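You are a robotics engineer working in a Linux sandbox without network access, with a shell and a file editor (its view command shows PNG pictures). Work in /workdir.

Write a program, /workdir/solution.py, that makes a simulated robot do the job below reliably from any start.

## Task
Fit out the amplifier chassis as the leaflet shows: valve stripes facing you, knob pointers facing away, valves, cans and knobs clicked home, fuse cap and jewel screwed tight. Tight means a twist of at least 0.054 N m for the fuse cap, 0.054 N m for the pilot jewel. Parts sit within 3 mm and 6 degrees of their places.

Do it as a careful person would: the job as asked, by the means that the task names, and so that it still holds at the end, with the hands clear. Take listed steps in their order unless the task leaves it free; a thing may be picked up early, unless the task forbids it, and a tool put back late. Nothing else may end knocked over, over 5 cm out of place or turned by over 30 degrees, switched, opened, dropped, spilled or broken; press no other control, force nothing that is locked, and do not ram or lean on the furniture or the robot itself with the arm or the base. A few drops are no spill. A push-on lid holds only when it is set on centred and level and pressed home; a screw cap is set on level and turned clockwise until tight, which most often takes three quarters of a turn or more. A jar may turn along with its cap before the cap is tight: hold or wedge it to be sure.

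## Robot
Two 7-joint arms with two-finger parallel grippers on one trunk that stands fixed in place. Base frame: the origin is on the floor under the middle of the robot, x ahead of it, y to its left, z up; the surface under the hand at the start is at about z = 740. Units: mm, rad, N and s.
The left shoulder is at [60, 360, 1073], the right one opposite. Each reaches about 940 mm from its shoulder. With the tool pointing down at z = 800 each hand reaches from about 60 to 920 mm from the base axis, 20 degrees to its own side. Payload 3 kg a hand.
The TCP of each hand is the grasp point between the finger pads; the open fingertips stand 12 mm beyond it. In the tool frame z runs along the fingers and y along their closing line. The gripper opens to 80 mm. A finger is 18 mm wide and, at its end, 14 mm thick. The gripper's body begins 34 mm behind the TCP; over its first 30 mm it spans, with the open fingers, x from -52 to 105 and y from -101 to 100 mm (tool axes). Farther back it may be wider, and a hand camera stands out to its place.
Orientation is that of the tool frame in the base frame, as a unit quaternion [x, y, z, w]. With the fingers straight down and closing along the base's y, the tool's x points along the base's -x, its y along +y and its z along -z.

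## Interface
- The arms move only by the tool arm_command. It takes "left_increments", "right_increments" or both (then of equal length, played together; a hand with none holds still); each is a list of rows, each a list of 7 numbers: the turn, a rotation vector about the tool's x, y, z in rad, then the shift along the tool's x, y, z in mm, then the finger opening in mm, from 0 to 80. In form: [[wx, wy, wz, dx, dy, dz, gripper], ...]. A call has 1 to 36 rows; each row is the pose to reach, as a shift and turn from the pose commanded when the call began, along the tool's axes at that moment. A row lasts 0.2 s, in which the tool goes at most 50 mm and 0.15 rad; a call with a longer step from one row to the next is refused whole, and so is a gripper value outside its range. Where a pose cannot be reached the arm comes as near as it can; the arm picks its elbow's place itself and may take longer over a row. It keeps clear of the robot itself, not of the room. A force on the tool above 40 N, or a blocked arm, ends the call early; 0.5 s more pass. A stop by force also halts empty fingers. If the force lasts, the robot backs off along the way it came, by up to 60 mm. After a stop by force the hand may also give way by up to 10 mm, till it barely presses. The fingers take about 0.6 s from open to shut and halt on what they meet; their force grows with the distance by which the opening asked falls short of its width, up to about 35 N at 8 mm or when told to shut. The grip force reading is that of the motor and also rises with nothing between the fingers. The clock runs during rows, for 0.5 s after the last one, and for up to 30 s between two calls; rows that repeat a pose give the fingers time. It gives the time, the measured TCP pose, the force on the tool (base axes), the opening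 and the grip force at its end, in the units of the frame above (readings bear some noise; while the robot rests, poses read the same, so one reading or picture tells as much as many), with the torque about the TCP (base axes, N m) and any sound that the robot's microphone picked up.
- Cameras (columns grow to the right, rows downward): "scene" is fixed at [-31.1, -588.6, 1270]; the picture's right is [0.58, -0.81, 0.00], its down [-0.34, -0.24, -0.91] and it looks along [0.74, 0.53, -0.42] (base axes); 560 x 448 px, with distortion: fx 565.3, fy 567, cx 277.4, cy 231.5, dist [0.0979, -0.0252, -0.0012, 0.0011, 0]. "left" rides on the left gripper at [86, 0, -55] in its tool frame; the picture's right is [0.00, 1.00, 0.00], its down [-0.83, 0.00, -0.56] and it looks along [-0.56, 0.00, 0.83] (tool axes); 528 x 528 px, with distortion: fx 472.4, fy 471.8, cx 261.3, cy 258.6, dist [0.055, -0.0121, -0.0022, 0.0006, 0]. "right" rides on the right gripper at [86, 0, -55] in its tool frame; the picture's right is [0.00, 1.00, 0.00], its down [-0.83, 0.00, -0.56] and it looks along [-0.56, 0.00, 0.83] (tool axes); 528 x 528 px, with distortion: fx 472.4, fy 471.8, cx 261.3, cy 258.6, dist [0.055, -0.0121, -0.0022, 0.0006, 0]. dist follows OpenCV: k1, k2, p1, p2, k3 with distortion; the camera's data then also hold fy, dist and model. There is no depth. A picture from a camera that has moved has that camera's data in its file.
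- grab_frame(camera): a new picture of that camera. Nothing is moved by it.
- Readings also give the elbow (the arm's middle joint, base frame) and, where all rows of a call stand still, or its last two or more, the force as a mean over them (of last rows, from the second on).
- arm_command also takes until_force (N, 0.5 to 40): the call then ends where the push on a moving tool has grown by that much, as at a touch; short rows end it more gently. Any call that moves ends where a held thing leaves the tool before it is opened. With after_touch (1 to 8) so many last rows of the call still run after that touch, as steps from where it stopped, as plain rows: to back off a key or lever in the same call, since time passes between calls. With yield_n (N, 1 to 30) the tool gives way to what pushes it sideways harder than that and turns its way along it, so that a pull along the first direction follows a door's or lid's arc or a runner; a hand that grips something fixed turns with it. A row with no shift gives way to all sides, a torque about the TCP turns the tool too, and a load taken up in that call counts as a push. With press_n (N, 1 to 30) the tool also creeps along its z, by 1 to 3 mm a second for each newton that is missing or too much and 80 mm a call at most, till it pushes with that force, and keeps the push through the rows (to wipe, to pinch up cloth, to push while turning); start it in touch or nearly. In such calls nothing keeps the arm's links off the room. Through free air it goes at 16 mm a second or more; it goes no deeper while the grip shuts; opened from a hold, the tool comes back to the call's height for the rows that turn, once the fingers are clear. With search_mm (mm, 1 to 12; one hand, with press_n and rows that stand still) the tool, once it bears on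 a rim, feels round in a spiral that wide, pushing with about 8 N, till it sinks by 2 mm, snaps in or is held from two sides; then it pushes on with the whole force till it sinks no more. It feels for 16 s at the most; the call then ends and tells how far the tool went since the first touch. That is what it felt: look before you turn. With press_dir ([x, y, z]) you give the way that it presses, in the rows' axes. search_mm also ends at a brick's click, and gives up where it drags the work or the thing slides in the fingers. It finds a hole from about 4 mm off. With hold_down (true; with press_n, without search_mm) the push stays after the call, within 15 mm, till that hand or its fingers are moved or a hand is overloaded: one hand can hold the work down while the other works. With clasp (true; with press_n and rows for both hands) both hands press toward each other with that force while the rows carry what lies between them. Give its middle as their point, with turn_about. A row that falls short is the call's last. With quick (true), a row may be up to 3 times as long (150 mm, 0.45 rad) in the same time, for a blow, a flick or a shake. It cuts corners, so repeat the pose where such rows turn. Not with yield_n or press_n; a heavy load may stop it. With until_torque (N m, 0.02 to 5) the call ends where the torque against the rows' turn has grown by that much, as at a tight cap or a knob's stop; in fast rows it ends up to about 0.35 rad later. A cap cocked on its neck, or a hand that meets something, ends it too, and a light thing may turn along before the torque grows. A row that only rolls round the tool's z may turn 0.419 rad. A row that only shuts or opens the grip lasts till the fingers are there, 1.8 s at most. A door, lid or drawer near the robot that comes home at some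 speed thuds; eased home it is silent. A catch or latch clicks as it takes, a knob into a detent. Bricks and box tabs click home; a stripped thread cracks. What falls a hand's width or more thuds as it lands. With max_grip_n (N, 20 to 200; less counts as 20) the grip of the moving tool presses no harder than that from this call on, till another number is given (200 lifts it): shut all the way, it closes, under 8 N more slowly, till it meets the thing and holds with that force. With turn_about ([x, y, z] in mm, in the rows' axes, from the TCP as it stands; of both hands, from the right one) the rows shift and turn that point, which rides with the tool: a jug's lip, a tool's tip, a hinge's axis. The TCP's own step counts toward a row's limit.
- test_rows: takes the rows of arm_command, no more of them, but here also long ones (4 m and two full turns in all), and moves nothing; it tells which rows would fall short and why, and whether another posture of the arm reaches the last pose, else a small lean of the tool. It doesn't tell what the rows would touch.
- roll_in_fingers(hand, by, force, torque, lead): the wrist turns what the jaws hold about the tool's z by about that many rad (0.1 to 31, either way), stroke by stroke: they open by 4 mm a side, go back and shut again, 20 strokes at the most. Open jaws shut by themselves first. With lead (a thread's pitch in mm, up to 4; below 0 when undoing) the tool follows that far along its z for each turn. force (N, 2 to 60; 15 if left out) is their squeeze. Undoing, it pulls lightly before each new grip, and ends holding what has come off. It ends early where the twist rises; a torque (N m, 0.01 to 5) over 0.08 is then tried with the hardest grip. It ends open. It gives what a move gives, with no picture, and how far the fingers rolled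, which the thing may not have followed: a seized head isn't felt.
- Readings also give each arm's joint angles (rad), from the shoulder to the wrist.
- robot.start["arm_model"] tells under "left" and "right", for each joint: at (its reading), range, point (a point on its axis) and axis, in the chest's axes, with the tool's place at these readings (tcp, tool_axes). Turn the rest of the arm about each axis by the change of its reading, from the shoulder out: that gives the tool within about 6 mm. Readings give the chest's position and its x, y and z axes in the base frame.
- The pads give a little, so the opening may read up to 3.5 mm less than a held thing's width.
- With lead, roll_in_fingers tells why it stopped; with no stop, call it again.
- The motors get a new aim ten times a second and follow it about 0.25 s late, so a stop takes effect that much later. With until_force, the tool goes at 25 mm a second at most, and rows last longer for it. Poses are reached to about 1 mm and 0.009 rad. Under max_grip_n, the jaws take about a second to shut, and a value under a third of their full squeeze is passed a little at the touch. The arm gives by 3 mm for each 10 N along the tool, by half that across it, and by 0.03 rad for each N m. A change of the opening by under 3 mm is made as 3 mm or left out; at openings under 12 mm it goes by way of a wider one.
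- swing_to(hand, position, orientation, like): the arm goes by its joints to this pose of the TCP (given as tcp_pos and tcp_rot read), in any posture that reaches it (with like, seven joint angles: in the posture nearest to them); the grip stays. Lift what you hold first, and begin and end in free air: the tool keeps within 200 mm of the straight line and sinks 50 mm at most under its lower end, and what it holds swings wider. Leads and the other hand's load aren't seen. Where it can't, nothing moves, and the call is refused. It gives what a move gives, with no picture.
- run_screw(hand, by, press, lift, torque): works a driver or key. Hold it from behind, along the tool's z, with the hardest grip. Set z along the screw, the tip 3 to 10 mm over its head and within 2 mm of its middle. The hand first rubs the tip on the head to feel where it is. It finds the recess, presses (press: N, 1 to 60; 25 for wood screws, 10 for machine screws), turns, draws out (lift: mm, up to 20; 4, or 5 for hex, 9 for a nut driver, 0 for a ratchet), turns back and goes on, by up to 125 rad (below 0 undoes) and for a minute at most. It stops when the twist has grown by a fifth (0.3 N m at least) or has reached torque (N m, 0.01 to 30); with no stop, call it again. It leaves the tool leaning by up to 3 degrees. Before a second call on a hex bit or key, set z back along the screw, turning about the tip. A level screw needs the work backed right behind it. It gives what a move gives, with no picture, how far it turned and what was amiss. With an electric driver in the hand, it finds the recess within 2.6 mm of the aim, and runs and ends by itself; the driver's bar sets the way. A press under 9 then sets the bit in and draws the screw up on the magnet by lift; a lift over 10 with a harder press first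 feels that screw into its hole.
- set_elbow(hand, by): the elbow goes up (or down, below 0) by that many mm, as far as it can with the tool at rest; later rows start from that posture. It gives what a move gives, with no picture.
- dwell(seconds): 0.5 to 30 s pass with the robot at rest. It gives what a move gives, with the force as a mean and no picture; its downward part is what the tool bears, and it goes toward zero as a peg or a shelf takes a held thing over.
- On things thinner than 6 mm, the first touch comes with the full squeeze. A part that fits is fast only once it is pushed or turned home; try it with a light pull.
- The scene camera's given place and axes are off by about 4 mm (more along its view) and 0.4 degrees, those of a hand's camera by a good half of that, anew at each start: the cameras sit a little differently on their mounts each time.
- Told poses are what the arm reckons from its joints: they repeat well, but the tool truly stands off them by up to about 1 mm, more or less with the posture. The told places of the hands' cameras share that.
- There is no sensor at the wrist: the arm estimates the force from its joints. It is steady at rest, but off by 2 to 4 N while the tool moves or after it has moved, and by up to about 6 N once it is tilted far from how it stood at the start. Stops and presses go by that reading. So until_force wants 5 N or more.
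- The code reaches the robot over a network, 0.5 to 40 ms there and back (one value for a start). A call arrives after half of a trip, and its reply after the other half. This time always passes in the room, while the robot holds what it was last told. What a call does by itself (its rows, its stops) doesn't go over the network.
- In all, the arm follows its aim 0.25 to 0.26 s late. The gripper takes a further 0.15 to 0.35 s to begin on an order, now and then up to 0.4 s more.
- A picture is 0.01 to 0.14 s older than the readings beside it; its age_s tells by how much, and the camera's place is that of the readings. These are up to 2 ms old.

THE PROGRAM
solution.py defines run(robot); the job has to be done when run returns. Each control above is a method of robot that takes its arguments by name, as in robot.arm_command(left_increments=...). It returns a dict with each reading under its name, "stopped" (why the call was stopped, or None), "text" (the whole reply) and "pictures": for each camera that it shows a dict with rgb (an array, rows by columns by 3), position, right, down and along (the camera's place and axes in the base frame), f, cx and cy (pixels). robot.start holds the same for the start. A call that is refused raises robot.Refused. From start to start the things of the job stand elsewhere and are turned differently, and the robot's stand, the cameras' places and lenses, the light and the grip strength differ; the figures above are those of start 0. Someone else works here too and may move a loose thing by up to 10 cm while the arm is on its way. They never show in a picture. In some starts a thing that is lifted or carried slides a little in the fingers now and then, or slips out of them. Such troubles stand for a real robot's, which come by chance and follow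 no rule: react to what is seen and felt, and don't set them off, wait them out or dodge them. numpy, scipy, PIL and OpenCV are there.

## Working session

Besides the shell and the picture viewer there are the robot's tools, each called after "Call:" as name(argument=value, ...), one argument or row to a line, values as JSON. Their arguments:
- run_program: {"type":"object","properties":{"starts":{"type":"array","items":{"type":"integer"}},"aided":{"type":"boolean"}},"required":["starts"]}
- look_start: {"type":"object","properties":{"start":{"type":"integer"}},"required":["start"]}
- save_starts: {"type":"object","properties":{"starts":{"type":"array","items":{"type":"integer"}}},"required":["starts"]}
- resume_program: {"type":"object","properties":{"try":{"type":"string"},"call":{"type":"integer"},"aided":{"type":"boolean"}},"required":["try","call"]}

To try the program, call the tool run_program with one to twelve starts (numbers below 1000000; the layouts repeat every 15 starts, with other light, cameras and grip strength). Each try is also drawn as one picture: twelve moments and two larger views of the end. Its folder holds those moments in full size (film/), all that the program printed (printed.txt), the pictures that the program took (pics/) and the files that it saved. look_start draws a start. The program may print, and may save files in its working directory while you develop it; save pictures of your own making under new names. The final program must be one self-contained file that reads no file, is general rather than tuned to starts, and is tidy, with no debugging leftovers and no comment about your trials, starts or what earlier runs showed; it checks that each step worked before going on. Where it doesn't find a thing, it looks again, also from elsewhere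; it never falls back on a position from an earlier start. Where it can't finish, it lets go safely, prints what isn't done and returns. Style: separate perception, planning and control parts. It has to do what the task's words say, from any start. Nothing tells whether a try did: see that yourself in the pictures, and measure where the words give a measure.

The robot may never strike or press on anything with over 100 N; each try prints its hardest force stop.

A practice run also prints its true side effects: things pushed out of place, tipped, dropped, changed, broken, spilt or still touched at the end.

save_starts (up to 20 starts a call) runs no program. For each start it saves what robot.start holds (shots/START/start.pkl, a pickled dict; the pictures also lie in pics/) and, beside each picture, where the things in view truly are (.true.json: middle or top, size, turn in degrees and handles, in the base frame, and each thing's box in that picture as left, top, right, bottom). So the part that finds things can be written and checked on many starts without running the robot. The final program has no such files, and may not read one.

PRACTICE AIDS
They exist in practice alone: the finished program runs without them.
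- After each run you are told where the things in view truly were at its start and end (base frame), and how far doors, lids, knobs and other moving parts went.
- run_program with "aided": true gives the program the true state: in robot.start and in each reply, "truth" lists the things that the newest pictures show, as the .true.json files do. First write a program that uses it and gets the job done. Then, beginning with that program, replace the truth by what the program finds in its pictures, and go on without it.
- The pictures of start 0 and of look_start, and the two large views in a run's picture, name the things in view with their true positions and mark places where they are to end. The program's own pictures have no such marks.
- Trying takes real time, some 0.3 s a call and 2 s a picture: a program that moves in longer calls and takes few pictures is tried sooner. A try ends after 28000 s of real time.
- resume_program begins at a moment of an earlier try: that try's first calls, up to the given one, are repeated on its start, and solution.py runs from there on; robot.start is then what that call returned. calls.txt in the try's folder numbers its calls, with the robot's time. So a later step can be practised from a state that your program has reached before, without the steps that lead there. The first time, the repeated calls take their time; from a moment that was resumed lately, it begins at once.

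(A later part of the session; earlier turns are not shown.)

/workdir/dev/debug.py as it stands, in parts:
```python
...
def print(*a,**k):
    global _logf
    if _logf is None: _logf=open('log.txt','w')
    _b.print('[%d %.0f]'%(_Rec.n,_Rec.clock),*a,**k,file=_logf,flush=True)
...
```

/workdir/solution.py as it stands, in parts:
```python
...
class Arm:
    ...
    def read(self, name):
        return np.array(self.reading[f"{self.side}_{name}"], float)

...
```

View /workdir/tmp/m.png

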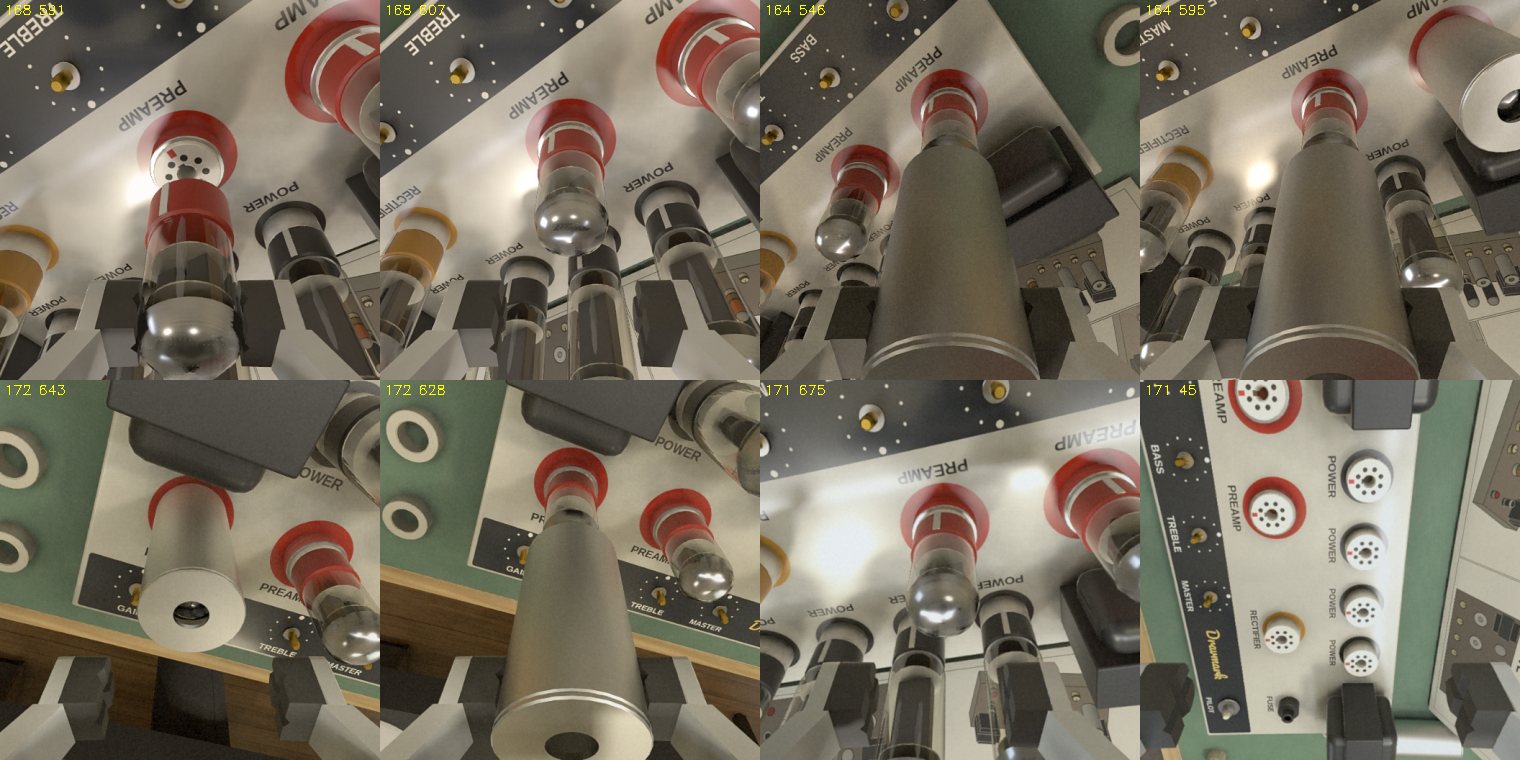

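```bash
cd /workdir && ls -la solution.py && wc -l solution.py && python3 -c "import ast;t=ast.parse(open('solution.py').read());print([n.name for n in t.body if isinstance(n,ast.FunctionDef) and n.name=='run'])" && grep -nE "open\(|pickle|truth|imwrite|\.save\(|np\.load|imread" solution.py | head; ls -d */ | head -50
```

```text
-rw-r--r-- 1 agent agent 141020 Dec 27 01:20 solution.py
2717 solution.py
['run']
dev/
pics/
runs/
shots/
start0/
tmp/
```

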